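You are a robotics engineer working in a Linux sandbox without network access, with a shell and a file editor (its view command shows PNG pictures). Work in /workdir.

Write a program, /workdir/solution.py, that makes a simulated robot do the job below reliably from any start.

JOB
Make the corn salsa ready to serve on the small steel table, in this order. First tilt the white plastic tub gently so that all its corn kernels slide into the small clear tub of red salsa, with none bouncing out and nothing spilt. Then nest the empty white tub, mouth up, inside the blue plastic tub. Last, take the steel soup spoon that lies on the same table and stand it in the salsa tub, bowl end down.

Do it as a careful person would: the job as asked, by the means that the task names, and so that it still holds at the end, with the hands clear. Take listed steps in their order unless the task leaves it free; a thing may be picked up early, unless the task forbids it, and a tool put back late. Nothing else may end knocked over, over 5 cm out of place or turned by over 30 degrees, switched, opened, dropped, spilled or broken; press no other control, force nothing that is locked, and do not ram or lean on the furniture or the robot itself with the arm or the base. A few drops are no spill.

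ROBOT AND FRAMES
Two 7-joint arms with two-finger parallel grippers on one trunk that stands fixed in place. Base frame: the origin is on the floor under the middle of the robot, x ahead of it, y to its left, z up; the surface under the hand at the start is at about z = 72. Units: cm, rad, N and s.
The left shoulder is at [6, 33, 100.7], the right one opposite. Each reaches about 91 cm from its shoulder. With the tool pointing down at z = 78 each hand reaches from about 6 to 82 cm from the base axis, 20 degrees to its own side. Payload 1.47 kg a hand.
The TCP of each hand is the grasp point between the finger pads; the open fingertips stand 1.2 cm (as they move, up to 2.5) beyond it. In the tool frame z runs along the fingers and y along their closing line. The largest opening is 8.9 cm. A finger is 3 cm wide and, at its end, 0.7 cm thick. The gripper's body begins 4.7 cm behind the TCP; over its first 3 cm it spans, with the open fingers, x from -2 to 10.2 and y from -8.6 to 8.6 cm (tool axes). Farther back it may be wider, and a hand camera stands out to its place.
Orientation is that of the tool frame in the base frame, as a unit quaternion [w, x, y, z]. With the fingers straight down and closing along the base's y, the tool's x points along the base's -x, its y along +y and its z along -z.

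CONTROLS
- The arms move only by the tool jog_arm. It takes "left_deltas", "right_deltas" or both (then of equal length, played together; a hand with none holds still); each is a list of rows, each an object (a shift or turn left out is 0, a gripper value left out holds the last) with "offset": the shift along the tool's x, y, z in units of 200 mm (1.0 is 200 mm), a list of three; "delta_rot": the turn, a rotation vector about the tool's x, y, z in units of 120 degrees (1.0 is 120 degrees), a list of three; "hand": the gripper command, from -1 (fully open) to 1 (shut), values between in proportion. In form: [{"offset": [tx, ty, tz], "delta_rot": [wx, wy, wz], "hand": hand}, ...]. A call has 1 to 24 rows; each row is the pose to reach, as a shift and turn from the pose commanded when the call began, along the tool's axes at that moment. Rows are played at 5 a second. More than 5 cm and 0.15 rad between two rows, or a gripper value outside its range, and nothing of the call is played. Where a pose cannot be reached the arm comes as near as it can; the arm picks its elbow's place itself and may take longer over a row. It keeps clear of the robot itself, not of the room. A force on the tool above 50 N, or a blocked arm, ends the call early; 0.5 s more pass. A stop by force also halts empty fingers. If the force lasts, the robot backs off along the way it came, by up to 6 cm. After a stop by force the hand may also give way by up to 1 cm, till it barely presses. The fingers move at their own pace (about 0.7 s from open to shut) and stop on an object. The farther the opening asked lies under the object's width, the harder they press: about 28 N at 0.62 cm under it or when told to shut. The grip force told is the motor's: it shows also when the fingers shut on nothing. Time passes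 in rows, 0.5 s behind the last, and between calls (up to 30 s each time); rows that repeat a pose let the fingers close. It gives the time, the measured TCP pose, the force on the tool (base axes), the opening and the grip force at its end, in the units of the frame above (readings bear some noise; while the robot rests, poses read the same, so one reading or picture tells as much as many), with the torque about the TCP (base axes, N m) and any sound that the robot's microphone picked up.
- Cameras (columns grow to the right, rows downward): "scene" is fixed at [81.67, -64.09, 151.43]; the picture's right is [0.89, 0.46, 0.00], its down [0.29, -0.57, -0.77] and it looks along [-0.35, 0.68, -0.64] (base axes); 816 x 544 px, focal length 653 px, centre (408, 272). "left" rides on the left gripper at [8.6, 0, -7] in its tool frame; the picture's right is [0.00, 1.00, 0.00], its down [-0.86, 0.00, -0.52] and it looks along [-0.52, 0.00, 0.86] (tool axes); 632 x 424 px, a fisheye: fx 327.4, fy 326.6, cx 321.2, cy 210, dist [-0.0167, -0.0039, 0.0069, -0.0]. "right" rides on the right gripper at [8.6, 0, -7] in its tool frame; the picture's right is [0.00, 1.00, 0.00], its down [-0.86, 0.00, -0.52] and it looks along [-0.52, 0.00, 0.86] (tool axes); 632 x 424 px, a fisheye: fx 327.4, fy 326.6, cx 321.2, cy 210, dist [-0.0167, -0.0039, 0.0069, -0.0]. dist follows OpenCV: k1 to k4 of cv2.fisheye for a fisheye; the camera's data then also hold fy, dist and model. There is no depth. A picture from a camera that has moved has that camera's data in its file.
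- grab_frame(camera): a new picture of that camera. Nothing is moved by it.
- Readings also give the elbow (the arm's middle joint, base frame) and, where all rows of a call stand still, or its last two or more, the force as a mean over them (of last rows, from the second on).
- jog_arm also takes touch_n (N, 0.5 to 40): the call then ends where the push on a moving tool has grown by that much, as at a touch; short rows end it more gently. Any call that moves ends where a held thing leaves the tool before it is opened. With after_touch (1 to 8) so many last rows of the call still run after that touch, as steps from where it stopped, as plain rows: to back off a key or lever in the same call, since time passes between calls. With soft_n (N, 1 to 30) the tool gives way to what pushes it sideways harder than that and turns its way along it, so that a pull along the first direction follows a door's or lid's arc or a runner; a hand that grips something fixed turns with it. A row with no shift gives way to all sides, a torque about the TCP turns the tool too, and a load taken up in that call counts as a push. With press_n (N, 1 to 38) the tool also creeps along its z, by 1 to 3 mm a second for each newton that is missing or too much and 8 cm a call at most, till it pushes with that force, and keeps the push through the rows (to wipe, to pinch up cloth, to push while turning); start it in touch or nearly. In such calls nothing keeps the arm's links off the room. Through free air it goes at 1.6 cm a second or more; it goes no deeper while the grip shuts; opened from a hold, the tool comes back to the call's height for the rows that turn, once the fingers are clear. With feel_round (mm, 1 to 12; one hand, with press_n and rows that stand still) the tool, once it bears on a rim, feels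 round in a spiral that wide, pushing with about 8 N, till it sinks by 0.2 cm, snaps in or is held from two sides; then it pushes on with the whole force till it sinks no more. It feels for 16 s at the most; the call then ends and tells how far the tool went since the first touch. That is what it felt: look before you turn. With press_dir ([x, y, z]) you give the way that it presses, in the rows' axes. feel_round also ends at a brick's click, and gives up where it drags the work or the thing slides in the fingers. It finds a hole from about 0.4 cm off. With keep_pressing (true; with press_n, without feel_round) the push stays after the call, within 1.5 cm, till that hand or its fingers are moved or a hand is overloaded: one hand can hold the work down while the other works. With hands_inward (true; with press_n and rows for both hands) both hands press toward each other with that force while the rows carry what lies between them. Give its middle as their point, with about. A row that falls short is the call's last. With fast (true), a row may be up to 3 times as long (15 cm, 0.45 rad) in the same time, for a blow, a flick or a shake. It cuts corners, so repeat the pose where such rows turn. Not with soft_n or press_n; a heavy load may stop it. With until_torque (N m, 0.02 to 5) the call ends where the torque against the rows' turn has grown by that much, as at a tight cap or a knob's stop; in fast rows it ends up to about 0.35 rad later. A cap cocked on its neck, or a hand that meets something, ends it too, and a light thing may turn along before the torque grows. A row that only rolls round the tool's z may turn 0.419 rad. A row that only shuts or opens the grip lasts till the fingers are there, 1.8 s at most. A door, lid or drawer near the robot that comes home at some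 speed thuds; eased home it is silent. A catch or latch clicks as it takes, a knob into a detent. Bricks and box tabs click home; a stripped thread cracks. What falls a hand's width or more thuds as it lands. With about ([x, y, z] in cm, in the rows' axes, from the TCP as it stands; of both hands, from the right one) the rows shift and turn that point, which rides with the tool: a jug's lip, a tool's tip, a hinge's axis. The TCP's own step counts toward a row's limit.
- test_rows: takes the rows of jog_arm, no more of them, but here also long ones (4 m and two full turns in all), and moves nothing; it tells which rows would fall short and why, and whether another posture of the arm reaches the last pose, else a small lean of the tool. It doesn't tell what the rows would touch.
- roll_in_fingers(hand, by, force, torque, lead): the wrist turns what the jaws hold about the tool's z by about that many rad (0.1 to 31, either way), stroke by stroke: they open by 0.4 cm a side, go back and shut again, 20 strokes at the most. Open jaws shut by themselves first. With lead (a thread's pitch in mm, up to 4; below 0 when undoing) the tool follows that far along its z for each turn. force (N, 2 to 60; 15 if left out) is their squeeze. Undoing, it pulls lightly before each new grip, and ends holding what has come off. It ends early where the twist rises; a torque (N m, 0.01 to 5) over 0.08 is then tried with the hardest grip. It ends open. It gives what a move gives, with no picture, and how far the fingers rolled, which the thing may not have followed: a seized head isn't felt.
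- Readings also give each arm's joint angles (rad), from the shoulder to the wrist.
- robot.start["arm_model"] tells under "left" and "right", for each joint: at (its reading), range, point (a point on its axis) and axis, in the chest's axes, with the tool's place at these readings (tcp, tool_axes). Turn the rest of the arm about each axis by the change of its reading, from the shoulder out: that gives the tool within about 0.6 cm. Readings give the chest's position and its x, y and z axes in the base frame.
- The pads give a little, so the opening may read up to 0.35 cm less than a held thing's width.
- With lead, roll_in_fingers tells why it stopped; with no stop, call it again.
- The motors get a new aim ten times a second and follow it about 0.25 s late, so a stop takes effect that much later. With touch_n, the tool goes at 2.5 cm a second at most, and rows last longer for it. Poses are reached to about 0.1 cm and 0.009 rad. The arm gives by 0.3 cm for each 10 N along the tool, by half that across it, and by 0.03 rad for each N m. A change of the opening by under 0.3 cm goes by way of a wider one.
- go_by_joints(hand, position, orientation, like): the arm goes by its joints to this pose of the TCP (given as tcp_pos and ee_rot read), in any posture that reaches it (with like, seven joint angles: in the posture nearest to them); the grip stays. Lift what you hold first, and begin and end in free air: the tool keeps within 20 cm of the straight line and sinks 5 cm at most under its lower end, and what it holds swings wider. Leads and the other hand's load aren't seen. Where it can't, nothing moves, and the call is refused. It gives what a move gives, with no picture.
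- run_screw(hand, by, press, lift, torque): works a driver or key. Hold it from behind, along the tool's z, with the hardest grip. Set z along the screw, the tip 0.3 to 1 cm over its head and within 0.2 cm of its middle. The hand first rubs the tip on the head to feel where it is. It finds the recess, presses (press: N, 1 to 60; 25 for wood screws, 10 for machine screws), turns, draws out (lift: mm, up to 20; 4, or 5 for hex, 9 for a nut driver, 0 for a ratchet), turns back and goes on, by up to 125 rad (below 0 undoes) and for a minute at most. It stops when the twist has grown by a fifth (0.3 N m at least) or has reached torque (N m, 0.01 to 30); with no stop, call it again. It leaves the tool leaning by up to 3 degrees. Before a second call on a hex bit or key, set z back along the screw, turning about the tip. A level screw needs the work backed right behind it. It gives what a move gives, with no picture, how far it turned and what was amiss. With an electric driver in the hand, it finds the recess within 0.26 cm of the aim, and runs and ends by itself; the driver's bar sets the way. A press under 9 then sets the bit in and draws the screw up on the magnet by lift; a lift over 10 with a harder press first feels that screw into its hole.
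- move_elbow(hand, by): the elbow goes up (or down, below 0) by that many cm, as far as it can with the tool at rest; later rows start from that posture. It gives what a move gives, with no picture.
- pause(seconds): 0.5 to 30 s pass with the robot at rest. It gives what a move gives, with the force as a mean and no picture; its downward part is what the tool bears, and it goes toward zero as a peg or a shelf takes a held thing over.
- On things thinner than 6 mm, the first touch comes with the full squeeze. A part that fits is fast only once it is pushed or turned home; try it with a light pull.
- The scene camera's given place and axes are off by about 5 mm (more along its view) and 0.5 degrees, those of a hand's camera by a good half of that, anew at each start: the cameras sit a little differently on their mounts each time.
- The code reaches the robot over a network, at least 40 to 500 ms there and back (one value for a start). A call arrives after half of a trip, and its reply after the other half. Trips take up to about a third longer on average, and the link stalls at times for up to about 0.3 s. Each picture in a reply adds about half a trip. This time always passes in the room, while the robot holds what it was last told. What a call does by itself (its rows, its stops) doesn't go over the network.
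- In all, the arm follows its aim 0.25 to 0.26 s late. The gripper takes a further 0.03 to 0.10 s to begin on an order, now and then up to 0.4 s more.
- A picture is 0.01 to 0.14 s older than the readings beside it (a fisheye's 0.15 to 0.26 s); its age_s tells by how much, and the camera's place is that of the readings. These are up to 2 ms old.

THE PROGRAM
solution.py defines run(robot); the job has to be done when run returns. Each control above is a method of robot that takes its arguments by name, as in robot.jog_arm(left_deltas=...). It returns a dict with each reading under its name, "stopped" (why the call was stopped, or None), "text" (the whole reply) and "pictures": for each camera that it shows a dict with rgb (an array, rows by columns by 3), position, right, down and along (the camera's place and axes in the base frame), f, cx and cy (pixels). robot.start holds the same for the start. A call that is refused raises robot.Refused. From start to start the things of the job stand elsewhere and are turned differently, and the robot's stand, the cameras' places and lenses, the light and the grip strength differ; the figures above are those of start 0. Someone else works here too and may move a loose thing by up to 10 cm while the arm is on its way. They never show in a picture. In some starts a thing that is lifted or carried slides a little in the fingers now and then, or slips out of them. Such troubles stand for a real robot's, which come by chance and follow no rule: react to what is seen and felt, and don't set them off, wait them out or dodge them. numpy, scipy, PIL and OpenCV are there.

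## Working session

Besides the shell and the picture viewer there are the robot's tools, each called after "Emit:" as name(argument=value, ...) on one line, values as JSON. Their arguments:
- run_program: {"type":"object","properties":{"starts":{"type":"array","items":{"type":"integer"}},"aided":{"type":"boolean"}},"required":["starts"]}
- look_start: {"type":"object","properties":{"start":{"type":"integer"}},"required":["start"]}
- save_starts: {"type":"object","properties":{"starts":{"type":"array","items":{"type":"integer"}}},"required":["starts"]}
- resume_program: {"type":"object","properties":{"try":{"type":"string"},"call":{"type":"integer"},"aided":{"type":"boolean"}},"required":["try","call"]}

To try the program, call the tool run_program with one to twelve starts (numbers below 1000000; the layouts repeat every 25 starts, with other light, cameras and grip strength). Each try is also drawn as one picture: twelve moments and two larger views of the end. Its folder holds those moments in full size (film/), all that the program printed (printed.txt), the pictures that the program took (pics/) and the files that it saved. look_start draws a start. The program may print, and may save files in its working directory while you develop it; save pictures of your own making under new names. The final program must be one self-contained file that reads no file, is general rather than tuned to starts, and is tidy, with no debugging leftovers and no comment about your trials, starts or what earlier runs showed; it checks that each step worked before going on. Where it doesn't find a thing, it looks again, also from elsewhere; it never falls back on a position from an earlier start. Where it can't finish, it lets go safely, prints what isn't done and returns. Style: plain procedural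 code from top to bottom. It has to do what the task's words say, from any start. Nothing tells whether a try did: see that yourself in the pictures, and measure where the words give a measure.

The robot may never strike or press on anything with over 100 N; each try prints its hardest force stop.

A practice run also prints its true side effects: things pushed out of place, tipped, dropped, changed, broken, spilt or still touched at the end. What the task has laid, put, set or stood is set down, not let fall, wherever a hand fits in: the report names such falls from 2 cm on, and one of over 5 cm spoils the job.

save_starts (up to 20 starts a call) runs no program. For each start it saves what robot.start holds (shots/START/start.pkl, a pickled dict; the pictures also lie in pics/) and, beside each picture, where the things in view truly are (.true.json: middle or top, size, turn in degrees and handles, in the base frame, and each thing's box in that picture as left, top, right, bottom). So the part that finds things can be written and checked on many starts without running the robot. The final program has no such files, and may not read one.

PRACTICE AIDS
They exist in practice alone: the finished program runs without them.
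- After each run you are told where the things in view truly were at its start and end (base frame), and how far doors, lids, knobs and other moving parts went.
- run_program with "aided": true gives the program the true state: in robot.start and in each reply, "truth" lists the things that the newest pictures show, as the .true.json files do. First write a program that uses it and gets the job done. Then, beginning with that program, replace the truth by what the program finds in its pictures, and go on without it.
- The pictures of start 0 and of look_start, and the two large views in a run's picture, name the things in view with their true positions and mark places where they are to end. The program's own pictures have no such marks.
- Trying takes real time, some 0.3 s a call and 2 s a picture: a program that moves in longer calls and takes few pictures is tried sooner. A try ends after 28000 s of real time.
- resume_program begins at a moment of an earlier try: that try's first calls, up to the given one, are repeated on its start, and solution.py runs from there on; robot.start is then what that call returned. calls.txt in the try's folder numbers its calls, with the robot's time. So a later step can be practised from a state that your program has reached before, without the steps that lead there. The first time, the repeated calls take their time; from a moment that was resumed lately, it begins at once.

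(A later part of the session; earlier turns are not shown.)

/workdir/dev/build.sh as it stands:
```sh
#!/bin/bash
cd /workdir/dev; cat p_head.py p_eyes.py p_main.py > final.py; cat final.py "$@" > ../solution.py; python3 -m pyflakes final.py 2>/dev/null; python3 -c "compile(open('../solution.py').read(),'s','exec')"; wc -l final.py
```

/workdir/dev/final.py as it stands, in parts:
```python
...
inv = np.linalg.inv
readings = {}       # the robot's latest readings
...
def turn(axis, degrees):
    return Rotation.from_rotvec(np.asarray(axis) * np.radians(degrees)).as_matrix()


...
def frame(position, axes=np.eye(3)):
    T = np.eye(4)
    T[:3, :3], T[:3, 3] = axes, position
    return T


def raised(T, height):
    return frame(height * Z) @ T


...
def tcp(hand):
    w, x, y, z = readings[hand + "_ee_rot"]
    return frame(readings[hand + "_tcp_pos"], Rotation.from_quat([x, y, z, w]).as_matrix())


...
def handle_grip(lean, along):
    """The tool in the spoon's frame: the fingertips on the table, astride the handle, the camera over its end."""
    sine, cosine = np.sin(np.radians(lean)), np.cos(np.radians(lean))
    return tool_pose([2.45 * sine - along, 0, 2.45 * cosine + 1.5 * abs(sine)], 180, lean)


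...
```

```bash
cd /workdir && sed -n 421,830p dev/final.py
```

```text
        return False
    blueness, redness = tints(picture, inside)
    if np.median(blueness) > 0.15:
        return name == "blue tub"
    return name == ("salsa" if np.percentile(redness, 70) > SALSA_RED else "white tub")


def match(picture, name, guesses):
    """The frame near one of some guesses in which a picture shows a tub best, or None."""
    circle, _, doubt = TUBS[name]
    outline = strokes(circle)
    fits = [fit([picture], outline, T, [0.4, 0.4, doubt, 0, 0, 0]) for T in guesses]
    fits = [T for T in fits if has_colour(picture, name, T) and quality([picture], outline, T) > 0.32]
    return max(fits, key=lambda T: quality([picture], outline, T), default=None)


def search(robot, hand, wanted):
    """Look over the table, from one place after another, until a tub is found. Note the others too."""
    for view in OVERVIEWS[hand]:
        if wanted in places:
            return
        move(robot, hand, view)
        picture = look(robot, hand)
        for name in [name for name in TUBS if name not in places]:
            circle, height, _ = TUBS[name]
            guesses = sweep([picture], [strokes(circle)], height, [72, 3], 40, count=24, cell=0.16)
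            T = match(picture, name, [T for T in guesses if has_colour(picture, name, T)][:4])
            if T is not None:
                places[name] = frame([*T[:2, 3], height])
    if wanted not in places:
        raise Setback(f"the {wanted} was not found")


def confirm(picture, name):
    """Refine the place of a tub; forget it if the tub is no longer there."""
    last = places.pop(name)
    T = match(picture, name, [last])
    if T is None:
        raise Setback(f"the {name} is not where it was seen")
    places[name] = frame([*T[:2, 3], last[2, 3]], last[:3, :3])


def corn_in_tub(picture):
    """Whether anything in the held tub is yellower than its wall."""
    inside = patch(picture, placed(carried("left"), ring(6.0, 0))) & ~picture["gripper"]
    yellowness = cv2.GaussianBlur(picture["shades"][..., 0] - picture["shades"][..., 2], (0, 0), 2)[inside]
    return (yellowness > np.percentile(yellowness, 30) + 0.16).sum() > 100


def likeness(pictures, parts, T):
    """The geometric mean of the qualities of a thing's parts: high only if each of them shows."""
    return np.prod([max(quality(pictures, part, T), 0) for part in parts]) ** (1 / len(parts))


def missed(kind, T):
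    """How often this has gone wrong at about this frame."""
    return sum(kind == other and apart(T, F)[0] < 2 and apart(T, F)[1] < 8 for other, F in misses)


def search_spoon(robot):
    """Look for the spoon from four sides, over one part of the table after another."""
    set_fingers(robot, "right", WIDE_OPEN)
    for centre, shift in SPOON_REGIONS:
        pictures = []
        for view in SPOON_VIEWS:
            move(robot, "right", frame(shift) @ view)
            pictures.append(look(robot, "right"))
        fits = [fit(pictures, np.concatenate(SPOON), T, [0.15, 0.1, 0.1, 0, 0, 1], blurs=(1.4, 1, 0.7, 0.5))
                for T in sweep(pictures, SPOON, TABLE, centre, 20, yaws=range(0, 360, 2), count=6)]
        scores = [likeness(pictures, SPOON, T) * 0.8 ** missed("look", T) for T in fits]
        if max(scores, default=0) > 0.15:
            places["spoon"] = fits[np.argmax(scores)]
            return
    raise Setback("the spoon was not found")


def confirm_spoon(picture, least):
    """Refine the place of the spoon from close by."""
    T = fit([picture], np.concatenate(SPOON), places["spoon"], [0.3, 0.2, 0.1, 0, 0, 1.5])
    if likeness([picture], HANDLE, T) < least:
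        misses.append(("look", places["spoon"]))
        raise Setback("the spoon is not where it was seen")
    places["spoon"] = frame([*T[:2, 3], TABLE], T[:3, :3])


def salsa_below(picture):
    """Whether salsa shows in its place, if only between the fingers."""
    _, redness = tints(picture, patch(picture, placed(places["salsa"], TUBS["salsa"][0])))
    return (redness > SALSA_RED).sum() > 600


def spoon_stands(picture, salsa, way, roll):
    """Whether the spoon's handle shows above the salsa tub, leaning roughly toward way, rolled about its length."""
    leaning = frame([-1.0, 0, -9.7], turn(Z, 180) @ turn(Y, 64) @ turn(X, roll)) @ frame(-SPOON_TIP)
    sides = [placed(leaning, side[side[:, 0, 0] < 0]) for side in HANDLE]
    fits = [fit([picture], np.concatenate(sides), frame(salsa, turn(Z, way + aside)), [0.6, 0.4, 0.3, 3, 3, 8],
                blurs=(6, 4, 3, 2, 1.4, 1, 0.7)) for aside in (0, -20, 20)]
    return max(likeness([picture], sides, T) for T in fits) > 0.34


# ---------------------------------------------------------------- the white tub

def rim_grip(lean):
    """The tool in the tub's frame: the fingers astride its wall, 4 cm deep, leaning along the wall."""
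    height = 2.45 * np.cos(np.radians(lean)) + 1.5 * np.sin(np.radians(lean)) - 4.0
    return frame([0, -6.1, 0], turn(X, TUB_TAPER)) @ tool_pose([-0.008 * lean, 0, height], 0, lean)


def upright(position, hold, aside=0):
    """The tub at a position, turned so that the wrist lies toward the shoulder."""
    return frame(position, turn(Z, bearing("left", position) - azimuth(-placed(hold, WRIST)) + aside))


def carrying(position):
    """The tool's pose that holds the tub at a position, as upright as the arm's reach allows."""
    T, axis = upright(position, holds["left"]), heading(bearing("left", position) - 90)
    poses = [frame(position, turn(axis, tilt) @ T[:3, :3]) @ holds["left"] for tilt in range(0, 21, 2)]
    return next((pose for pose in poses if spare_reach("left", pose) > 1), poses[-1])


def pouring(salsa, side, aside, tilt):
    """The tool's pose that tilts the tub with its lip just over the mouth of the salsa tub.

    The fingers hold the rim side degrees from its highest point, and the tub points aside degrees
    farther toward the shoulder. The wrist stays above the things around. While the tilt is too
    small for corn to leave, the hand keeps back from where it could not reach.
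    """
    way = bearing("left", salsa) + 137 + aside - np.degrees(np.arcsin(holds["left"][0, 2]))
    ahead, axes = heading(way), turn(heading(way + 90), tilt)
    lip, foot = axes @ (TUB_RIM * ahead), axes @ (TUB_FOOT * ahead - TUB_HEIGHT * Z)
    mouth = salsa - 1.6 * ahead + (1.0 + max(0, lip[2] - foot[2])) * Z - lip
    pose = frame(mouth, axes @ turn(Z, way - 90 + side)) @ holds["left"]
    pose = raised(pose, max(0, TABLE + 14.3 - placed(pose, [0, 0, -29])[2]))
    return within_reach("left", pose) if tilt < 82 else pose


def take_tub(robot):
    set_fingers(robot, "left", 3.6)
    search(robot, "left", "white tub")
    aside = (0, -30, 30)[missed("rim", places["white tub"]) % 3]
    for lean in range(35, 56, 5):
        grip = rim_grip(lean)
        if spare_reach("left", upright(places["white tub"][:3, 3], grip, aside) @ grip) > 1.5:
            break
    for height in (12, 5.4):
        move(robot, "left", raised(upright(places["white tub"][:3, 3], grip, aside) @ grip, height))
        confirm(look(robot, "left"), "white tub")
    tub = upright(places["white tub"][:3, 3], grip, aside)
    if move(robot, "left", tub @ grip, step=0.6, touch_n=5):
        misses.append(("rim", places["white tub"]))
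        raise Setback("the fingers met something at the rim of the white tub")
    set_fingers(robot, "left", 0)
    holds["left"] = inv(tub) @ tcp("left")
    check_grip(robot, "left")
    move(robot, "left", raised(tcp("left"), 13), step=1, angle=3)
    look(robot, "left")


def tip_out(robot, salsa):
    """Tilt the held tub over the salsa, slowly and stage by stage until it is empty, and tilt it back."""
    def spare(manner):
        return min(5, *[spare_reach("left", pouring(salsa, *manner, tilt)) for tilt in range(86, 132, 5)])

    def tilt_tub(first, last, pace):
        tilts = np.linspace(first, last, 1 + abs(last - first) // 2)[1:]
        move(robot, "left", *[pouring(salsa, *manner, tilt) for tilt in tilts], step=0.5 * pace, angle=1.01 * pace)

    manner = max([(25, 0), (15, 0), (15, 10), (5, 10), (5, 20)], key=spare)
    move(robot, "left", raised(pouring(salsa, *manner, 40), 1.5), step=2, angle=3.5)
    tilt_tub(40, 66, pace=2)
    tilt = 66
    try:
        while tilt < 146:
            picture = look(robot, "left")
            if tilt >= 126 and not corn_in_tub(picture):
                break
            confirm(picture, "salsa")
            if np.linalg.norm(places["salsa"][:3, 3] - salsa) > 1.2:
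                raise Setback("the salsa is no longer under the lip of the white tub")
            tilt_tub(tilt, tilt + 10, pace=0.5)
            tilt += 10
    finally:
        if "left" in holds:
            tilt_tub(tilt, 40, pace=3)
            move(robot, "left", raised(tcp("left"), 1.5))


def pour_corn(robot):
    if "left" not in holds:
        take_tub(robot)
    search(robot, "left", "salsa")
    salsa = places["salsa"][:3, 3]
    beside = salsa + 14 * heading(bearing("left", salsa) + 70) + 11.8 * Z
    move(robot, "left", within_reach("left", carrying(beside)), step=2, angle=3.5)
    picture = look(robot, "left")
    if corn_in_tub(picture):
        confirm(picture, "salsa")
        tip_out(robot, places["salsa"][:3, 3])
        move(robot, "left", within_reach("left", carrying(beside)), step=2, angle=3.5)
        if corn_in_tub(look(robot, "left")):
            raise Setback("there is still corn in the white tub")


def nest_tub(robot):
    if "left" not in holds:
        take_tub(robot)
    search(robot, "left", "blue tub")
    blue = places["blue tub"][:3, 3]
    beside = within_reach("left", carrying(blue + 13 * heading(bearing("left", blue) + 90) + 13 * Z))
    move(robot, "left", beside, step=2, angle=3.5)
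    confirm(look(robot, "left"), "blue tub")

    blue = places["blue tub"][:3, 3]
    move(robot, "left", carrying(blue + 11.5 * Z), step=2, angle=3.5)
    look(robot, "left")
    move(robot, "left", carrying(blue + 10.5 * Z), step=0.5)
    seated = (move(robot, "left", carrying(blue + 5 * Z), step=0.5, touch_n=3)
              or move(robot, "left", carrying(blue + 2 * Z), step=0.2, touch_n=3))
    if not seated or carried("left")[2, 3] > blue[2] + NESTED_RISE + 2:
        raise Setback("the white tub did not seat in the blue one")
    del holds["left"], places["white tub"]
    set_fingers(robot, "left", 2.4)

    seat = frame(blue + NESTED_RISE * Z)
    move(robot, "left", raised(tcp("left"), 6), step=1.5)
    for view in (raised(tcp("left"), 5), raised(beside, 2)):
        move(robot, "left", within_reach("left", view), step=1.5)
        picture = look(robot, "left")
        T = fit([picture], WHOLE_TUB, seat, [0.3, 0.3, 0.6, 2, 2, 0], blurs=(6, 4, 3, 2, 1.4, 1, 0.7))
        if quality([picture], WHOLE_TUB, T) > 0.16 and has_colour(picture, "white tub", T):
            places["white tub"] = T
            if abs(T[2, 3] - seat[2, 3]) < 1.2:
                return
    raise Setback("the white tub does not sit in the blue one")


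# ---------------------------------------------------------------- the spoon

def bend_wrist(robot, backward):
    """Bend the right wrist forward, or backward for grips that have the camera on the robot's side."""
    poses = {False: tool_pose([48, -30, 108], 4, 45), True: tool_pose([48, -30, 108], 184, -45)}
    postures = {False: [[0.2, -0.3, -0.1, 2.3, 0, 1, 0]],
                True: [[0.2, -0.3, 0, 2.5, roll, -0.8, 0] for roll in (2.7, -2.7)]}
    if bent_backward("right") != backward:
        move(robot, "right", poses[not backward])
        change_posture(robot, "right", poses[backward], *postures[backward])


def handle_grip(lean, along):
    """The tool in the spoon's frame: the fingertips on the table, astride the handle, the camera over its end."""
    sine, cosine = np.sin(np.radians(lean)), np.cos(np.radians(lean))
    return tool_pose([2.45 * sine - along, 0, 2.45 * cosine + 1.5 * abs(sine)], 180, lean)


def room(pose):
    """The least gap between the tubs and the camera or the knuckles of a hand at a pose."""
    corners = placed(pose, [[x, y, -6] for x in (4, 7, 10.2) for y in (-2.2, 2.2)]
                     + [[x, y, -4.5] for x in (-1.5, 1.5) for y in (-6.3, 6.3)])
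    gaps = [9.0]
    for name, radius in (("salsa", SALSA_RIM), ("white tub", TUB_RIM)):
        if name in places:
            offsets = corners - places[name][:3, 3]
            gaps += list(np.maximum(np.hypot(offsets[:, 0], offsets[:, 1]) - radius, offsets[:, 2]))
    return min(gaps)


def take_spoon(robot):
    bend_wrist(robot, backward=False)
    search_spoon(robot)
    spoon = places["spoon"]
    grip = max(handle_grip(-10, 3.3), handle_grip(15, 4.2),
               key=lambda grip: (-missed("grip", spoon @ grip), min(room(spoon @ grip), 0.7)))
    backward = bool(spoon[:3, 0] @ heading(bearing("right", (spoon @ grip)[:3, 3])) > 0)
    move(robot, "right", raised(tcp("right"), 8))
    set_fingers(robot, "right", 2.9)
    bend_wrist(robot, backward)

    move(robot, "right", raised(spoon @ grip, 22), raised(spoon @ grip, 14))
    for least, height, step in ((0.2, 8, 0.5), (0.2, 2.5, 0.5), (0.17, -1, 0.25)):
        confirm_spoon(look(robot, "right"), least)
        if move(robot, "right", raised(places["spoon"] @ grip, height), step=step, touch_n=3):
            break
    if tcp("right")[2, 3] > TABLE + grip[2, 3] + 0.4:
        misses.append(("grip", spoon @ grip))
        raise Setback("the hand met something above the spoon")
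    set_fingers(robot, "right", 0)
    holds["right"] = inv(places["spoon"]) @ tcp("right")
    check_grip(robot, "right")

    above = raised(tcp("right"), 22)
    move(robot, "right", raised(tcp("right"), 9), step=1)
    move(robot, "right", above, step=2.5)
    if backward:
        move(robot, "right", tool_pose(above[:3, 3], bearing("right", above[:3, 3]) + 120, 0))


def dipping(tip, way, pitch):
    """The tool's pose that holds the spoon with its tip at a point, its handle raised and leaning toward way."""
    return frame(tip, turn(Z, way + 180) @ turn(Y, pitch)) @ frame(-SPOON_TIP) @ holds["right"]


def stand_spoon(robot):
    if "right" not in holds:
        take_spoon(robot)
    search(robot, "right", "salsa")
    way = bearing("right", places["salsa"][:3, 3]) + 35
    ahead = heading(way)
    for back, height in ((8.5, 18), (5, 13.5)):
        view = tool_pose(places["salsa"][:3, 3] - back * ahead + height * Z, way, 40)
        move(robot, "right", within_reach("right", view))
        confirm(look(robot, "right"), "salsa")

    salsa = places["salsa"][:3, 3]
    entry = salsa + (-0.2, -2.2, 1.8)[missed("dip", places["salsa"]) % 3] * ahead
    move(robot, "right", dipping(entry + 2 * Z, way, 76), step=2)
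    if not move(robot, "right", dipping(entry - 7 * Z, way, 76), step=0.5, touch_n=2):
        move(robot, "right", dipping(entry - 11 * Z, way, 76), step=0.2, touch_n=2)
    if placed(carried("right"), SPOON_TIP)[2] > TABLE + 3:
        misses.append(("dip", places["salsa"]))
        raise Setback("the spoon did not reach the bottom of the salsa")
    if not salsa_below(look(robot, "right")):
        raise Setback("the salsa does not show round the spoon")
    rolls = (0,) if opening("right") > 0.7 else (0, 90, -90)
    del holds["right"], places["spoon"]
    set_fingers(robot, "right", 3.2)
    move(robot, "right", tcp("right") @ frame(-7 * Z), step=1.5)

    for back, height, aside in ((10, 18, 0), (12, 12, 20), (14, 16, -10)):
        view = tool_pose(salsa - back * heading(way + aside) + height * Z, way + aside, 45)
        move(robot, "right", within_reach("right", view))
        picture = look(robot, "right")
        if any(spoon_stands(picture, salsa, way, roll) for roll in rolls):
            return
    raise Setback("the spoon does not show standing in the salsa")


# ---------------------------------------------------------------- the job

def ready_hand(robot, hand, corner, pose, posture):
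    """Turn a hand's camera to the front, with room for all its joints, and calibrate it."""
    move(robot, hand, frame(corner, tcp(hand)[:3, :3]))
    swing(robot, hand, pose)
    change_posture(robot, hand, pose, posture)
    set_fingers(robot, hand, WIDE_OPEN)
    calibrate(robot, hand)


def get_ready(robot):
    ready_hand(robot, "right", [38, -30, 112], tool_pose([46, -26, 100], 0, 22), [0.2, 0, 0, 2.3, 0, 0.7, 0])
    move(robot, "right", tool_pose([34, -58, 106], -40, 22))
    ready_hand(robot, "left", [42, 30, 112], OVERVIEWS["left"][0], [0.2, 0, 0, 2.2, -0.2, 0.35, 0.3])


def clear_left_hand(robot):
    move(robot, "left", tool_pose([55, 32, 104], -60, 55))


def put_back(robot, hand):
    """Set what a hand holds down where it was taken, and rise."""
    back_off(robot, hand)
    if hand in holds:
        place = places[CARGO[hand]]
        above, down = [carrying(place[:3, 3] + height * Z) if hand == "left" else raised(place @ holds[hand], height)
                       for height in (14, -1)]
        move(robot, hand, above, step=2, angle=3.5)
        move(robot, hand, down, step=0.4, touch_n=3)
        if carried(hand)[2, 3] < place[2, 3] + 2:
            del holds[hand]
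        back_off(robot, hand)


def succeeds(robot, action, *arguments):
    try:
        action(robot, *arguments)
    except (Setback, robot.Refused) as reason:
        print(f"{action.__name__}: {reason}")
        return False
    return True


def run(robot):
    for memory in (readings, camera_errors, places, holds, misses):
        memory.clear()
    readings.update(robot.start)
    steps = [(get_ready, "left", None),
             (pour_corn, "left", "pouring the corn into the salsa"),
             (nest_tub, "left", "nesting the white tub in the blue one"),
             (clear_left_hand, "left", None),
             (stand_spoon, "right", "standing the spoon in the salsa")]
    for number, (step, hand, _) in enumerate(steps):
        for attempt in range(1, ATTEMPTS + 1):
            if succeeds(robot, step):
                break
            succeeds(robot, back_off if attempt % 3 else put_back, hand)
        else:
            print("Not done: " + ", ".join(wording for _, _, wording in steps[number:] if wording) + ".")
            return
    print("The corn is in the salsa, the white tub is in the blue one, and the spoon stands in the salsa.")
```

Emit:
run_program(starts=[15,16,17,18,19,20,21,22,23,24], aided=false)

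```text
start 15: the program ran to its end; ended at 198 s after 93 calls; force stops 0; side effects: none; picture: runs/031_start15/film.png
truly, at the start (base frame, cm): plastic tub middle [82.3, 34.4, 76.5], turned 143.0 degrees; salsa tub middle [56.4, 7.3, 77.1], turned -96.0 degrees; plastic tub middle [79.8, 12.2, 76.5], turned 160.0 degrees; soup spoon middle [49.9, -22.4, 72.9], turned -125.0 degrees; sealed chilli powder jar middle [26.0, 13.0, 81.5], turned 90.0 degrees; sealed napkin pack middle [42.0, 15.5, 77.0], turned 102.0 degrees; tostada middle [34.4, -2.1, 76.5], turned 30.0 degrees; tostada middle [34.8, -2.1, 75.8], turned -20.0 degrees; tostada middle [34.3, -1.6, 75.1], turned -70.0 degrees; tostada middle [34.8, -2.0, 74.4], turned -120.0 degrees; foil ball middle [51.0, 29.9, 74.3], turned 120.0 degrees; tostada middle [34.2, -2.1, 73.7], turned -170.0 degrees; tostada middle [34.9, -1.8, 73.0], turned 140.0 degrees; tostada middle [34.1, -1.9, 72.3], turned 90.0 degrees
truly, at the end (base frame, cm): plastic tub middle [79.4, 11.8, 79.6], turned 130.0 degrees; salsa tub middle [56.4, 7.3, 77.1], turned -96.0 degrees; plastic tub middle [79.4, 11.8, 76.5], turned 162.0 degrees; soup spoon middle [57.1, 10.4, 80.1], turned -104.0 degrees; tostada middle [34.4, -2.1, 76.5], turned 30.0 degrees; tostada middle [34.8, -2.1, 75.8], turned -20.0 degrees; foil ball middle [51.0, 29.9, 74.3], turned 120.0 degrees; sealed napkin pack middle [42.0, 15.5, 77.0], turned 102.0 degrees; tostada middle [34.3, -1.6, 75.1], turned -70.0 degrees; tostada middle [34.8, -2.0, 74.4], turned -120.0 degrees; tostada middle [34.2, -2.1, 73.7], turned -170.0 degrees; tostada middle [34.9, -1.8, 73.0], turned 140.0 degrees; tortilla middle [66.3, -15.7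, 72.2]; tostada middle [34.1, -1.9, 72.3], turned 90.0 degrees; sealed chilli powder jar middle [26.0, 13.0, 81.5], turned 90.0 degrees
truly, parts that move: bucket handle turns from 93 (shut) to -93 (open) degrees: 93 at the start, 93 to 93 on the way, 93 at the end
The corn is in the salsa, the white tub is in the blue one, and the spoon stands in the salsa.

start 16: the program ran to its end; ended at 240 s after 94 calls; force stops 0; side effects: none; picture: runs/031_start16/film.png
truly, at the start (base frame, cm): plastic tub middle [84.0, 27.0, 76.5], turned -1.0 degrees; salsa tub middle [59.9, -1.5, 77.1], turned -106.0 degrees; plastic tub middle [77.8, 4.0, 76.5], turned 75.0 degrees; soup spoon middle [47.6, -29.3, 72.9], turned 21.0 degrees; tostada middle [34.4, -7.1, 76.5], turned 30.0 degrees
truly, at the end (base frame, cm): plastic tub middle [77.8, 4.0, 79.6], turned -20.0 degrees; salsa tub middle [59.9, -1.5, 77.1], turned -106.0 degrees; plastic tub middle [77.8, 4.0, 76.5], turned 74.0 degrees; soup spoon middle [61.5, 1.7, 80.4], turned -114.0 degrees; foil ball middle [51.0, 25.0, 74.3], turned 120.0 degrees; tortilla middle [66.3, -20.7, 72.2]; tostada middle [34.4, -7.1, 76.5], turned 30.0 degrees; tostada middle [34.8, -7.0, 75.8], turned -20.0 degrees; tostada middle [34.3, -6.6, 75.1], turned -70.0 degrees; tostada middle [34.8, -7.0, 74.4], turned -120.0 degrees; tostada middle [34.2, -7.1, 73.7], turned -170.0 degrees; sealed napkin pack middle [42.0, 10.5, 77.0], turned 102.0 degrees; tostada middle [34.9, -6.8, 73.0], turned 140.0 degrees; tostada middle [34.1, -6.9, 72.3], turned 90.0 degrees; sealed chilli powder jar middle [26.0, 8.0, 81.5], turned 90.0 degrees; green bucket middle [92.0, -24.0, 83.5], turned 140.0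 degrees
truly, parts that move: bucket handle turns from 93 (shut) to -93 (open) degrees: 93 at the start, 93 to 93 on the way, 93 at the end
The corn is in the salsa, the white tub is in the blue one, and the spoon stands in the salsa.

start 17: the program ran to its end; ended at 196 s after 91 calls; force stops 0; side effects: none; picture: runs/031_start17/film.png
truly, at the start (base frame, cm): plastic tub middle [73.1, 29.8, 76.5], turned -38.0 degrees; salsa tub middle [58.1, -2.0, 77.1], turned -10.0 degrees; plastic tub middle [75.4, 10.8, 76.5], turned -86.0 degrees; soup spoon middle [41.2, -26.6, 72.9], turned -136.0 degrees; tostada middle [34.4, -7.1, 76.5], turned 30.0 degrees; tostada middle [34.8, -7.0, 75.8], turned -20.0 degrees; tostada middle [34.3, -6.6, 75.1], turned -70.0 degrees; tostada middle [34.8, -7.0, 74.4], turned -120.0 degrees; tostada middle [34.2, -7.1, 73.7], turned -170.0 degrees; sealed chilli powder jar middle [26.0, 8.0, 81.5], turned 90.0 degrees; tostada middle [34.9, -6.8, 73.0], turned 140.0 degrees; tostada middle [34.1, -6.9, 72.3], turned 90.0 degrees; sealed napkin pack middle [42.0, 10.5, 77.0], turned 102.0 degrees
truly, at the end (base frame, cm): plastic tub middle [75.2, 10.6, 79.6], turned -51.0 degrees; salsa tub middle [58.1, -2.0, 77.1], turned -10.0 degrees; plastic tub middle [75.2, 10.6, 76.5], turned -85.0 degrees; soup spoon middle [59.4, 1.3, 80.3], turned -112.0 degrees; tostada middle [34.4, -7.1, 76.5], turned 30.0 degrees; tostada middle [34.8, -7.0, 75.8], turned -20.0 degrees; foil ball middle [51.0, 25.0, 74.3], turned 120.0 degrees; tostada middle [34.3, -6.6, 75.1], turned -70.0 degrees; tostada middle [34.8, -7.0, 74.4], turned -120.0 degrees; tortilla middle [66.3, -20.7, 72.2]; tostada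 middle [34.2, -7.1, 73.7], turned -170.0 degrees; tostada middle [34.9, -6.8, 73.0], turned 140.0 degrees; sealed napkin pack middle [42.0, 10.5, 77.0], turned 102.0 degrees; tostada middle [34.1, -6.9, 72.3], turned 90.0 degrees; sealed chilli powder jar middle [26.0, 8.0, 81.5], turned 90.0 degrees; green bucket middle [92.0, -24.0, 83.5], turned 140.0 degrees
truly, parts that move: bucket handle turns from 93 (shut) to -93 (open) degrees: 93 at the start, 93 to 93 on the way, 93 at the end
The corn is in the salsa, the white tub is in the blue one, and the spoon stands in the salsa.

start 18: the program ran to its end; ended at 227 s after 91 calls; force stops 0; side effects: none; picture: runs/031_start18/film.png
truly, at the start (base frame, cm): plastic tub middle [87.5, 33.2, 76.5], turned -99.0 degrees; salsa tub middle [64.6, -3.1, 77.1], turned -99.0 degrees; plastic tub middle [81.6, 9.3, 76.5], turned 28.0 degrees; soup spoon middle [40.9, -21.7, 72.9], turned -174.0 degrees; tostada middle [39.4, -2.1, 76.5], turned 30.0 degrees; tostada middle [39.8, -2.1, 75.8], turned -20.0 degrees; tostada middle [39.3, -1.6, 75.1], turned -70.0 degrees; sealed chilli powder jar middle [31.0, 13.0, 81.5], turned 90.0 degrees; tostada middle [39.8, -2.0, 74.4], turned -120.0 degrees; tostada middle [39.2, -2.1, 73.7], turned -170.0 degrees; tostada middle [39.9, -1.8, 73.0], turned 140.0 degrees; tostada middle [39.1, -1.9, 72.3], turned 90.0 degrees
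truly, at the end (base frame, cm): plastic tub middle [81.6, 9.0, 79.6], turned -126.0 degrees; salsa tub middle [64.6, -3.1, 77.1], turned -99.0 degrees; plastic tub middle [81.5, 9.0, 76.5], turned 27.0 degrees; soup spoon middle [66.3, -0.4, 80.1], turned -119.0 degrees; foil ball middle [56.0, 29.9, 74.3], turned 120.0 degrees; tortilla middle [71.3, -15.7, 72.2]; sealed napkin pack middle [47.0, 15.5, 77.0], turned 102.0 degrees; tostada middle [39.4, -2.1, 76.5], turned 30.0 degrees; tostada middle [39.8, -2.1, 75.8], turned -20.0 degrees; tostada middle [39.3, -1.6, 75.1], turned -70.0 degrees; tostada middle [39.8, -2.0, 74.4], turned -120.0 degrees; tostada middle [39.2, -2.1, 73.7], turned -170.0 degrees; tostada middle [39.9, -1.8, 73.0], turned 140.0 degrees; tostada middle [39.1, -1.9, 72.3], turned 90.0 degrees; sealed chilli powder jar middle [31.0, 13.0, 81.5], turned 90.0 degrees; green bucket middle [97.0, -19.0, 83.5], turned 140.0 degrees
truly, parts that move: bucket handle turns from 93 (shut) to -93 (open) degrees: 93 at the start, 93 to 93 on the way, 93 at the end
The corn is in the salsa, the white tub is in the blue one, and the spoon stands in the salsa.

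start 19: the program ran to its end; ended at 224 s after 98 calls; force stops 0; side effects: none; picture: runs/031_start19/film.png
truly, at the start (base frame, cm): plastic tub middle [67.2, 22.8, 76.5], turned 177.0 degrees; salsa tub middle [52.5, -1.6, 77.1], turned 90.0 degrees; plastic tub middle [66.5, 6.3, 76.5], turned 6.0 degrees; soup spoon middle [32.0, -21.3, 72.9], turned -25.0 degrees; tostada middle [34.4, -2.1, 76.5], turned 30.0 degrees; tostada middle [34.8, -2.0, 75.8], turned -20.0 degrees; tostada middle [34.3, -1.6, 75.1], turned -70.0 degrees; tostada middle [34.8, -2.0, 74.4], turned -120.0 degrees; tostada middle [34.2, -2.1, 73.7], turned -170.0 degrees; tostada middle [34.9, -1.8, 73.0], turned 140.0 degrees; tostada middle [34.1, -1.9, 72.3], turned 90.0 degrees; sealed chilli powder jar middle [26.0, 13.0, 81.5], turned 90.0 degrees
truly, at the end (base frame, cm): plastic tub middle [66.4, 6.3, 79.6], turned 160.0 degrees; salsa tub middle [52.5, -1.6, 77.1], turned 90.0 degrees; plastic tub middle [66.4, 6.3, 76.5], turned 6.0 degrees; soup spoon middle [54.2, 1.8, 80.5], turned -115.0 degrees; tostada middle [34.4, -2.1, 76.5], turned 30.0 degrees; tostada middle [34.8, -2.0, 75.8], turned -20.0 degrees; foil ball middle [51.0, 30.0, 74.3], turned 120.0 degrees; tostada middle [34.3, -1.6, 75.1], turned -70.0 degrees; tostada middle [34.8, -2.0, 74.4], turned -120.0 degrees; tostada middle [34.2, -2.1, 73.7], turned -170.0 degrees; tostada middle [34.9, -1.8, 73.0], turned 140.0 degrees; tortilla middle [66.3, -15.7, 72.2]; sealed napkin pack middle [42.0, 15.5, 77.0], turned 102.0 degrees; sealed chilli powder jar middle [26.0, 13.0, 81.5], turned 90.0 degrees
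truly, parts that move: bucket handle turns from 93 (shut) to -93 (open) degrees: 93 at the start, 93 to 93 on the way, 93 at the end
The corn is in the salsa, the white tub is in the blue one, and the spoon stands in the salsa.

start 20: the program ran to its end; ended at 227 s after 93 calls; force stops 0; side effects: none; picture: runs/031_start20/film.png
truly, at the start (base frame, cm): plastic tub middle [69.1, 20.2, 76.5], turned 180.0 degrees; salsa tub middle [54.9, -7.4, 77.1], turned -98.0 degrees; plastic tub middle [70.1, 1.9, 76.5], turned -98.0 degrees; soup spoon middle [54.0, -24.8, 72.9], turned -90.0 degrees; sealed chilli powder jar middle [26.0, 8.0, 81.5], turned 90.0 degrees; sealed napkin pack middle [42.0, 10.5, 77.0], turned 102.0 degrees; tostada middle [34.4, -7.1, 76.5], turned 30.0 degrees; tostada middle [34.8, -7.0, 75.8], turned -20.0 degrees; tostada middle [34.3, -6.6, 75.1], turned -70.0 degrees; tostada middle [34.8, -7.0, 74.4], turned -120.0 degrees; tostada middle [34.2, -7.1, 73.7], turned -170.0 degrees; tostada middle [34.9, -6.8, 73.0], turned 140.0 degrees; tostada middle [34.1, -6.9, 72.3], turned 90.0 degrees; foil ball middle [51.0, 25.0, 74.3], turned 120.0 degrees
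truly, at the end (base frame, cm): plastic tub middle [70.1, 2.8, 79.7], turned 153.0 degrees; salsa tub middle [54.9, -7.4, 77.1], turned -98.0 degrees; plastic tub middle [70.1, 2.8, 76.5], turned -92.0 degrees; soup spoon middle [56.3, -4.4, 80.1], turned -119.0 degrees; tostada middle [34.4, -7.1, 76.5], turned 30.0 degrees; tostada middle [34.8, -7.0, 75.8], turned -20.0 degrees; foil ball middle [51.0, 25.0, 74.3], turned 120.0 degrees; tostada middle [34.3, -6.6, 75.1], turned -70.0 degrees; tostada middle [34.8, -7.0, 74.4], turned -120.0 degrees; tostada middle [34.2, -7.1, 73.7], turned -170.0 degrees; tortilla middle [66.3, -20.7, 72.2]; tostada middle [34.9, -6.8, 73.0], turned 140.0 degrees; sealed napkin pack middle [42.0, 10.5, 77.0], turned 102.0 degrees; sealed chilli powder jar middle [26.0, 8.0, 81.5], turned 90.0 degrees
truly, parts that move: bucket handle turns from 93 (shut) to -93 (open) degrees: 93 at the start, 93 to 93 on the way, 93 at the end
The corn is in the salsa, the white tub is in the blue one, and the spoon stands in the salsa.

start 21: the program ran to its end; ended at 230 s after 91 calls; force stops 0; side effects: none; picture: runs/031_start21/film.png
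truly, at the start (base frame, cm): plastic tub middle [88.7, 24.3, 76.5], turned -88.0 degrees; salsa tub middle [54.0, -6.6, 77.1], turned -89.0 degrees; plastic tub middle [73.0, 3.9, 76.5], turned 103.0 degrees; soup spoon middle [32.0, -27.1, 72.9], turned 132.0 degrees; tostada middle [34.4, -7.1, 76.5], turned 30.0 degrees; tostada middle [34.8, -7.0, 75.8], turned -20.0 degrees; tostada middle [34.3, -6.6, 75.1], turned -70.0 degrees; tostada middle [34.8, -7.0, 74.4], turned -120.0 degrees; sealed chilli powder jar middle [26.0, 8.0, 81.5], turned 90.0 degrees; tostada middle [34.2, -7.1, 73.7], turned -170.0 degrees
truly, at the end (base frame, cm): plastic tub middle [72.9, 3.8, 79.6], turned -107.0 degrees; salsa tub middle [54.0, -6.6, 77.1], turned -89.0 degrees; plastic tub middle [72.9, 3.8, 76.5], turned 102.0 degrees; soup spoon middle [55.2, -3.3, 80.4], turned -113.0 degrees; tostada middle [34.4, -7.1, 76.5], turned 30.0 degrees; tostada middle [34.8, -7.0, 75.8], turned -20.0 degrees; tostada middle [34.3, -6.6, 75.1], turned -70.0 degrees; tostada middle [34.8, -7.0, 74.4], turned -120.0 degrees; foil ball middle [51.0, 25.0, 74.3], turned 120.0 degrees; tostada middle [34.2, -7.1, 73.7], turned -170.0 degrees; tostada middle [34.9, -6.8, 73.0], turned 140.0 degrees; tostada middle [34.1, -6.9, 72.3], turned 90.0 degrees; tortilla middle [66.3, -20.7, 72.2]; sealed napkin pack middle [42.0, 10.5, 77.0], turned 102.0 degrees; sealed chilli powder jar middle [26.0, 8.0, 81.5], turned 90.0 degrees
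truly, parts that move: bucket handle turns from 93 (shut) to -93 (open) degrees: 93 at the start, 93 to 93 on the way, 93 at the end; cream pump slides from 0 (shut) to 13 (open) mm: -0 at the start, -0 to -0 on the way, -0 at the end
The corn is in the salsa, the white tub is in the blue one, and the spoon stands in the salsa.

start 22: the program ran to its end; ended at 456 s after 212 calls; force stops 0; side effects: none; picture: runs/031_start22/film.png
truly, at the start (base frame, cm): plastic tub middle [72.4, 27.1, 76.5], turned 123.0 degrees; salsa tub middle [52.9, -8.7, 77.1], turned -2.0 degrees; plastic tub middle [65.6, 6.5, 76.5], turned 161.0 degrees; soup spoon middle [28.3, -27.7, 72.9], turned 10.0 degrees; sealed chilli powder jar middle [26.0, 8.0, 81.5], turned 90.0 degrees; sealed napkin pack middle [42.0, 10.5, 77.0], turned 102.0 degrees; tostada middle [34.4, -7.1, 76.5], turned 30.0 degrees; tostada middle [34.8, -7.0, 75.8], turned -20.0 degrees; tostada middle [34.3, -6.6, 75.1], turned -70.0 degrees; tostada middle [34.8, -7.0, 74.4], turned -120.0 degrees; tostada middle [34.2, -7.1, 73.7], turned -170.0 degrees
truly, at the end (base frame, cm): plastic tub middle [65.4, 6.6, 79.7], turned 96.0 degrees; salsa tub middle [52.9, -8.7, 77.1], turned -2.0 degrees; plastic tub middle [65.4, 6.6, 76.5], turned 157.0 degrees; soup spoon middle [28.3, -27.7, 72.9], turned 10.0 degrees; foil ball middle [51.0, 25.0, 74.3], turned 120.0 degrees; tostada middle [34.4, -7.1, 76.5], turned 30.0 degrees; tostada middle [34.8, -7.0, 75.8], turned -20.0 degrees; tostada middle [34.3, -6.6, 75.1], turned -70.0 degrees; tostada middle [34.8, -7.0, 74.4], turned -120.0 degrees; tostada middle [34.2, -7.1, 73.7], turned -170.0 degrees; tostada middle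 [34.9, -6.8, 73.0], turned 140.0 degrees; tostada middle [34.1, -6.9, 72.3], turned 90.0 degrees; sealed napkin pack middle [42.0, 10.5, 77.0], turned 102.0 degrees; sealed chilli powder jar middle [26.0, 8.0, 81.5], turned 90.0 degrees
stand_spoon: the right hand fell short
stand_spoon: the right hand fell short
stand_spoon: the right hand fell short
stand_spoon: the right hand fell short
stand_spoon: the right hand fell short
stand_spoon: the right hand fell short
stand_spoon: the right hand fell short
stand_spoon: the right hand fell short
stand_spoon: the right hand fell short
Not done: standing the spoon in the salsa.

start 23: the program ran to its end; ended at 211 s after 94 calls; force stops 0; side effects: none; picture: runs/031_start23/film.png
truly, at the start (base frame, cm): plastic tub middle [76.8, 31.5, 76.5], turned 1.0 degrees; salsa tub middle [52.7, -5.0, 77.1], turned -97.0 degrees; plastic tub middle [77.5, 5.1, 76.5], turned 94.0 degrees; soup spoon middle [48.2, -28.6, 72.9], turned 17.0 degrees; tostada middle [34.4, -7.1, 76.5], turned 30.0 degrees; tostada middle [34.8, -7.0, 75.8], turned -20.0 degrees; tostada middle [34.3, -6.6, 75.1], turned -70.0 degrees; sealed chilli powder jar middle [26.0, 8.0, 81.5], turned 90.0 degrees; tostada middle [34.8, -7.0, 74.4], turned -120.0 degrees; tostada middle [34.2, -7.1, 73.7], turned -170.0 degrees; tostada middle [34.9, -6.8, 73.0], turned 140.0 degrees; tostada middle [34.1, -6.9, 72.3], turned 90.0 degrees; sealed napkin pack middle [42.0, 10.5, 77.0], turned 102.0 degrees
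truly, at the end (base frame, cm): plastic tub middle [77.4, 5.1, 79.7], turned -20.0 degrees; salsa tub middle [52.7, -5.0, 77.1], turned -97.0 degrees; plastic tub middle [77.4, 5.1, 76.5], turned 93.0 degrees; soup spoon middle [54.3, -1.9, 80.3], turned -117.0 degrees; tostada middle [34.4, -7.1, 76.5], turned 30.0 degrees; tostada middle [34.8, -7.0, 75.8], turned -20.0 degrees; tostada middle [34.3, -6.6, 75.1], turned -70.0 degrees; tostada middle [34.8, -7.0, 74.4], turned -120.0 degrees; tostada middle [34.2, -7.1, 73.7], turned -170.0 degrees; foil ball middle [51.0, 25.0, 74.3], turned 120.0 degrees; tostada middle [34.9, -6.8, 73.0], turned 140.0 degrees; tortilla middle [66.3, -20.7, 72.2]; sealed napkin pack middle [42.0, 10.5, 77.0], turned 102.0 degrees; sealed chilli powder jar middle [26.0, 8.0, 81.5], turned 90.0 degrees
truly, parts that move: bucket handle turns from 93 (shut) to -93 (open) degrees: 93 at the start, 93 to 93 on the way, 93 at the end
The corn is in the salsa, the white tub is in the blue one, and the spoon stands in the salsa.

start 24: the program ran to its end; ended at 315 s after 153 calls; force stops 0; side effects: none; picture: runs/031_start24/film.png
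truly, at the start (base frame, cm): plastic tub middle [70.6, 23.2, 76.5], turned -149.0 degrees; salsa tub middle [56.5, -13.4, 77.1], turned 85.0 degrees; plastic tub middle [74.1, 1.5, 76.5], turned 0.0 degrees; soup spoon middle [36.5, -32.7, 72.9], turned 177.0 degrees; tostada middle [34.5, -12.1, 76.5], turned 30.0 degrees; tostada middle [34.8, -12.0, 75.8], turned -20.0 degrees; tostada middle [34.3, -11.6, 75.1], turned -70.0 degrees; sealed chilli powder jar middle [26.0, 3.0, 81.5], turned 90.0 degrees
truly, at the end (base frame, cm): plastic tub middle [72.5, 0.9, 79.6], turned -178.0 degrees; salsa tub middle [56.5, -13.4, 77.1], turned 85.0 degrees; plastic tub middle [72.4, 0.9, 76.5], turned 2.0 degrees; soup spoon middle [58.7, -10.8, 80.6], turned -156.0 degrees; tostada middle [34.5, -12.1, 76.5], turned 30.0 degrees; tostada middle [34.8, -12.0, 75.8], turned -20.0 degrees; tostada middle [34.3, -11.6, 75.1], turned -70.0 degrees; tostada middle [34.8, -12.0, 74.4], turned -120.0 degrees; tortilla middle [66.3, -25.7, 72.2]; foil ball middle [51.0, 20.0, 74.3], turned 120.0 degrees; tostada middle [34.2, -12.1, 73.7], turned -170.0 degrees; tostada middle [34.9, -11.8, 73.0], turned 140.0 degrees; tostada middle [34.1, -11.9, 72.3], turned 90.0 degrees; sealed napkin pack middle [42.0, 5.5, 77.0], turned 102.0 degrees; sealed chilli powder jar middle [26.0, 3.0, 81.5], turned 90.0 degrees
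truly, parts that move: bucket handle turns from 93 (shut) to -93 (open) degrees: 93 at the start, 93 to 93 on the way, 93 at the end
nest_tub: the white tub did not seat in the blue one
nest_tub: the white tub did not seat in the blue one
stand_spoon: the spoon is not in the fingers
stand_spoon: the spoon is not in the fingers
The corn is in the salsa, the white tub is in the blue one, and the spoon stands in the salsa.
```

View /workdir/runs/031_start22/film.png

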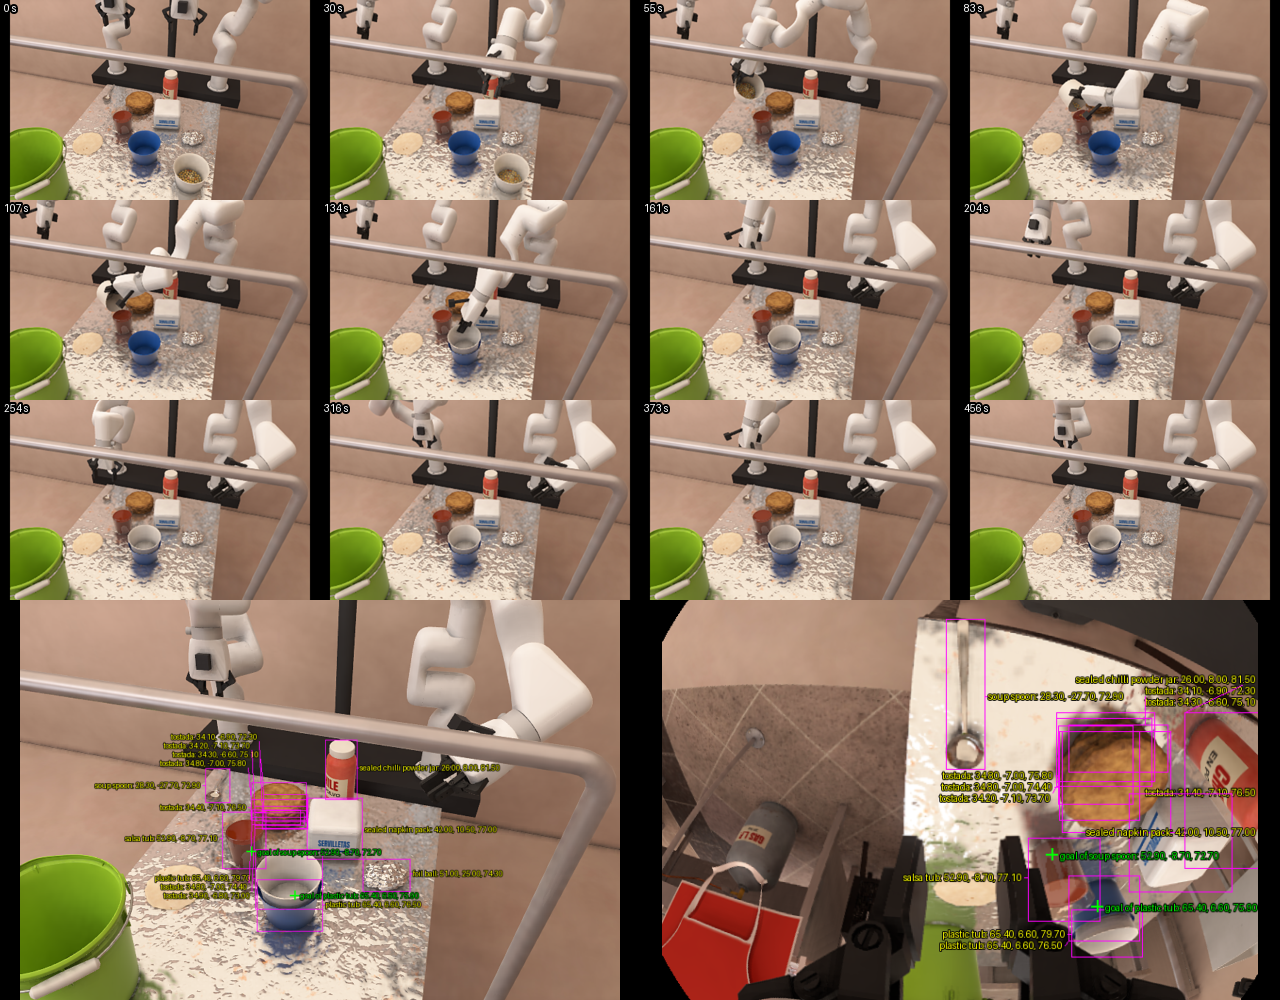

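```bash
cd /workdir; cp solution.py dev/final_v31.py; ls runs/031_start22 runs/031_start22/pics | head -80; sed -n 55,110p runs/031_start22/calls.txt | cut -c1-260; cat dev/p_log.py
```

```text
runs/031_start22:
calls.txt
film
film.png
pics
printed.txt
solution.py

runs/031_start22/pics:
000_left.json
000_left.png
000_right.json
000_right.png
000_scene.json
000_scene.png
007_right.json
007_right.png
016_left.json
016_left.png
020_left.json
020_left.png
022_left.json
022_left.png
025_left.json
025_left.png
030_left.json
030_left.png
032_left.json
032_left.png
036_left.json
036_left.png
039_left.json
039_left.png
042_left.json
042_left.png
045_left.json
045_left.png
048_left.json
048_left.png
051_left.json
051_left.png
054_left.json
054_left.png
057_left.json
057_left.png
066_left.json
066_left.png
068_left.json
068_left.png
071_left.json
071_left.png
079_left.json
079_left.png
084_right.json
084_right.png
086_right.json
086_right.png
089_right.json
089_right.png
091_right.json
091_right.png
105_right.json
105_right.png
107_right.json
107_right.png
109_right.json
109_right.png
112_right.json
112_right.png
125_right.json
125_right.png
127_right.json
127_right.png
129_right.json
129_right.png
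132_right.json
132_right.png
145_right.json
145_right.png
147_right.json
55 131.7 s jog_arm
56 134.1 s jog_arm
57 135.7 s jog_arm
58 137.5 s jog_arm
59 139.3 s jog_arm
60 139.3 s grab_frame
61 142.4 s jog_arm
62 143.8 s jog_arm
63 147.2 s jog_arm
64 147.2 s grab_frame
65 148.9 s jog_arm
66 149.0 s grab_frame
67 152.0 s jog_arm
68 152.1 s grab_frame
69 156.5 s jog_arm
70 156.6 s grab_frame
71 160.7 s jog_arm
72 162.5 s jog_arm
73 165.4 s jog_arm
74 169.2 s go_by_joints
75 171.6 s jog_arm
76 173.0 s jog_arm
77 175.6 s jog_arm
78 178.6 s go_by_joints
79 180.5 s jog_arm
80 182.7 s jog_arm
81 182.8 s grab_frame
82 184.4 s jog_arm
83 184.5 s grab_frame
84 187.6 s jog_arm
85 187.6 s grab_frame
86 192.1 s jog_arm
87 192.2 s grab_frame
88 196.3 s jog_arm
89 198.5 s jog_arm
90 201.4 s jog_arm
91 204.5 s go_by_joints
92 207.7 s jog_arm
93 209.3 s jog_arm
94 211.9 s jog_arm
95 214.8 s go_by_joints
96 216.6 s jog_arm
97 218.8 s jog_arm
98 218.8 s grab_frame
99 220.5 s jog_arm
100 220.6 s grab_frame
101 223.7 s jog_arm
102 223.7 s grab_frame
103 228.2 s jog_arm
104 228.2 s grab_frame
105 232.4 s jog_arm
106 234.2 s jog_arm
107 237.2 s jog_arm
108 240.3 s go_by_joints
109 242.7 s jog_arm
110 244.1 s jog_arm


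# ======== dev shim
import json, sys, time
LOG=open('log.txt','w')
def log(*a): print(*a,file=LOG,flush=True)
TR={}; NCALL=[0]; KN={}
def chain(): 
    f=sys._getframe(2); n=[]
    while f:
        if f.f_globals is globals() and f.f_code.co_name not in('g','succeeds','run','_run','look','move','set_fingers'): n.append(f.f_code.co_name)
        f=f.f_back
    return '<'.join(n)
def wrap_robot(robot):
    for name in ('jog_arm','grab_frame','pause','go_by_joints','test_rows','move_elbow'):
        def w(f,name):
            def g(**k):
                try: r=f(**k)
                except robot.Refused as e: NCALL[0]+=1; log('REFUSED',name,str(e)[:300]); raise
                NCALL[0]+=1
                if name in('jog_arm','go_by_joints'):
                    h=k.get('hand') or ('left' if 'left_deltas' in k else 'right')
                    log(NCALL[0],name[:3],h,r['clock'],r[h+'_tcp_pos'],'w',r[h+'_grip_width'],'q',np.round(r[h+'_joint angles'],1).tolist(),'elb',np.round(r[h+'_elbow']).astype(int).tolist(),'F',r[h+'_force'],chain(),(r['stopped'] or '')[:80],*[l[:100] for l in r['text'].split('\n') if 'sound' in l.lower() or 'heard' in l.lower()])
                if name=='grab_frame':
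                    cam=k['camera']; now={}
                    for t in r.get('truth',[]):
                        if t['name'] in('salsa tub','soup spoon','plastic tub'): now.setdefault(t['name'],[]).append([t['centre'],t['tilt'],t['yaw']])
                    KN.clear(); KN.update(now)
                    log('PIC',json.dumps(dict(n=NCALL[0],cam=cam,tag=chain(),tcp=tcp(cam).round(4).tolist() if cam!='scene' else None,truth=now,H=holds[cam].round(4).tolist() if cam in holds else None,err=camera_errors[cam].round(3).tolist() if cam in camera_errors else None,places={k:v.round(3).tolist() for k,v in places.items()})))
                return r
            return g
        setattr(robot,name,w(getattr(robot,name),name))
QS=[]
def spy(name,after):
    f=globals()[name]
    def g(*a,**k):
        n=len(QS)
        try: r=f(*a,**k)
        except Setback as e: log('  FAIL',name,e,np.round(QS[n:],2).tolist()); raise
        after(a,r,QS[n:]); return r
    globals()[name]=g
def err(T,kind):
    return min((np.round(T[:2,3]-c[:2],2).tolist() for c,_,_ in KN.get(kind,[])),key=np.linalg.norm,default=None)
spy('quality',lambda a,r,q: QS.append(r))
spy('match',lambda a,r,q: log('  match',a[1],'q %.2f'%max(q,default=0),None if r is None else (r[:3,3].round(2).tolist(),err(r,'salsa tub' if a[1]=='salsa' else 'plastic tub'))))
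spy('gauge_hold',lambda a,r,q: log('  hold q %.2f lean %.1f roll %.1f'%(q[-1],np.degrees(np.arcsin(holds['left'][0,2])),np.degrees(np.arcsin(holds['left'][2,1]))),holds['left'][:3,3].round(2),'err',err(carried('left')@frame(-4.5*Z),'plastic tub'),'tilt %.0f'%np.degrees(np.arccos(carried('left')[2,2]))))
spy('likeness',lambda a,r,q: log('  likeness %.2f'%r,a[2][:3,3].round(1),'%.0f'%azimuth(a[2][:3,0]),KN.get('soup spoon','')))
spy('corn_in_tub',lambda a,r,q: log('  corn',r))
spy('calibrate',lambda a,r,q: log('  calib',np.round(q,2),camera_errors[a[1]].round(2)))
spy('nest_tub',lambda a,r,q: log('  nested',np.round(q[-1],2),(places['white tub']-places['blue tub'])[:3,3].round(2)))
_run=run
def run(robot):
    wrap_robot(robot); t=time.process_time(); _run(robot); log('cpu',time.process_time()-t)
```

```bash
cd /workdir; cat > dev/t_22.py <<'EOF'

def run(robot):
    readings.update(robot.start)
    print(robot.start['text'][:1800])
    print(tcp('right').round(2))
    spoon=frame([28.3,-27.7,72],turn(Z,10))
    for lean,along in ((-10,3.3),(15,4.2),(-25,3.0),(-35,3)):
      for h in (22,14,8,0):
        goal=raised(spoon@handle_grip(lean,along),h)
        D=inv(tcp('right'))@goal
        r=robot.test_rows(right_deltas=[{"offset": (D[:3, 3] / 20).tolist(),"delta_rot": (Rotation.from_matrix(D[:3, :3]).as_rotvec(degrees=True) / 120).tolist()}])
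        print(lean,h,goal[:3,3].round(1),r['text'][:500])
EOF
cd dev; ./build.sh t_22.py
```

```text
818 final.py
```

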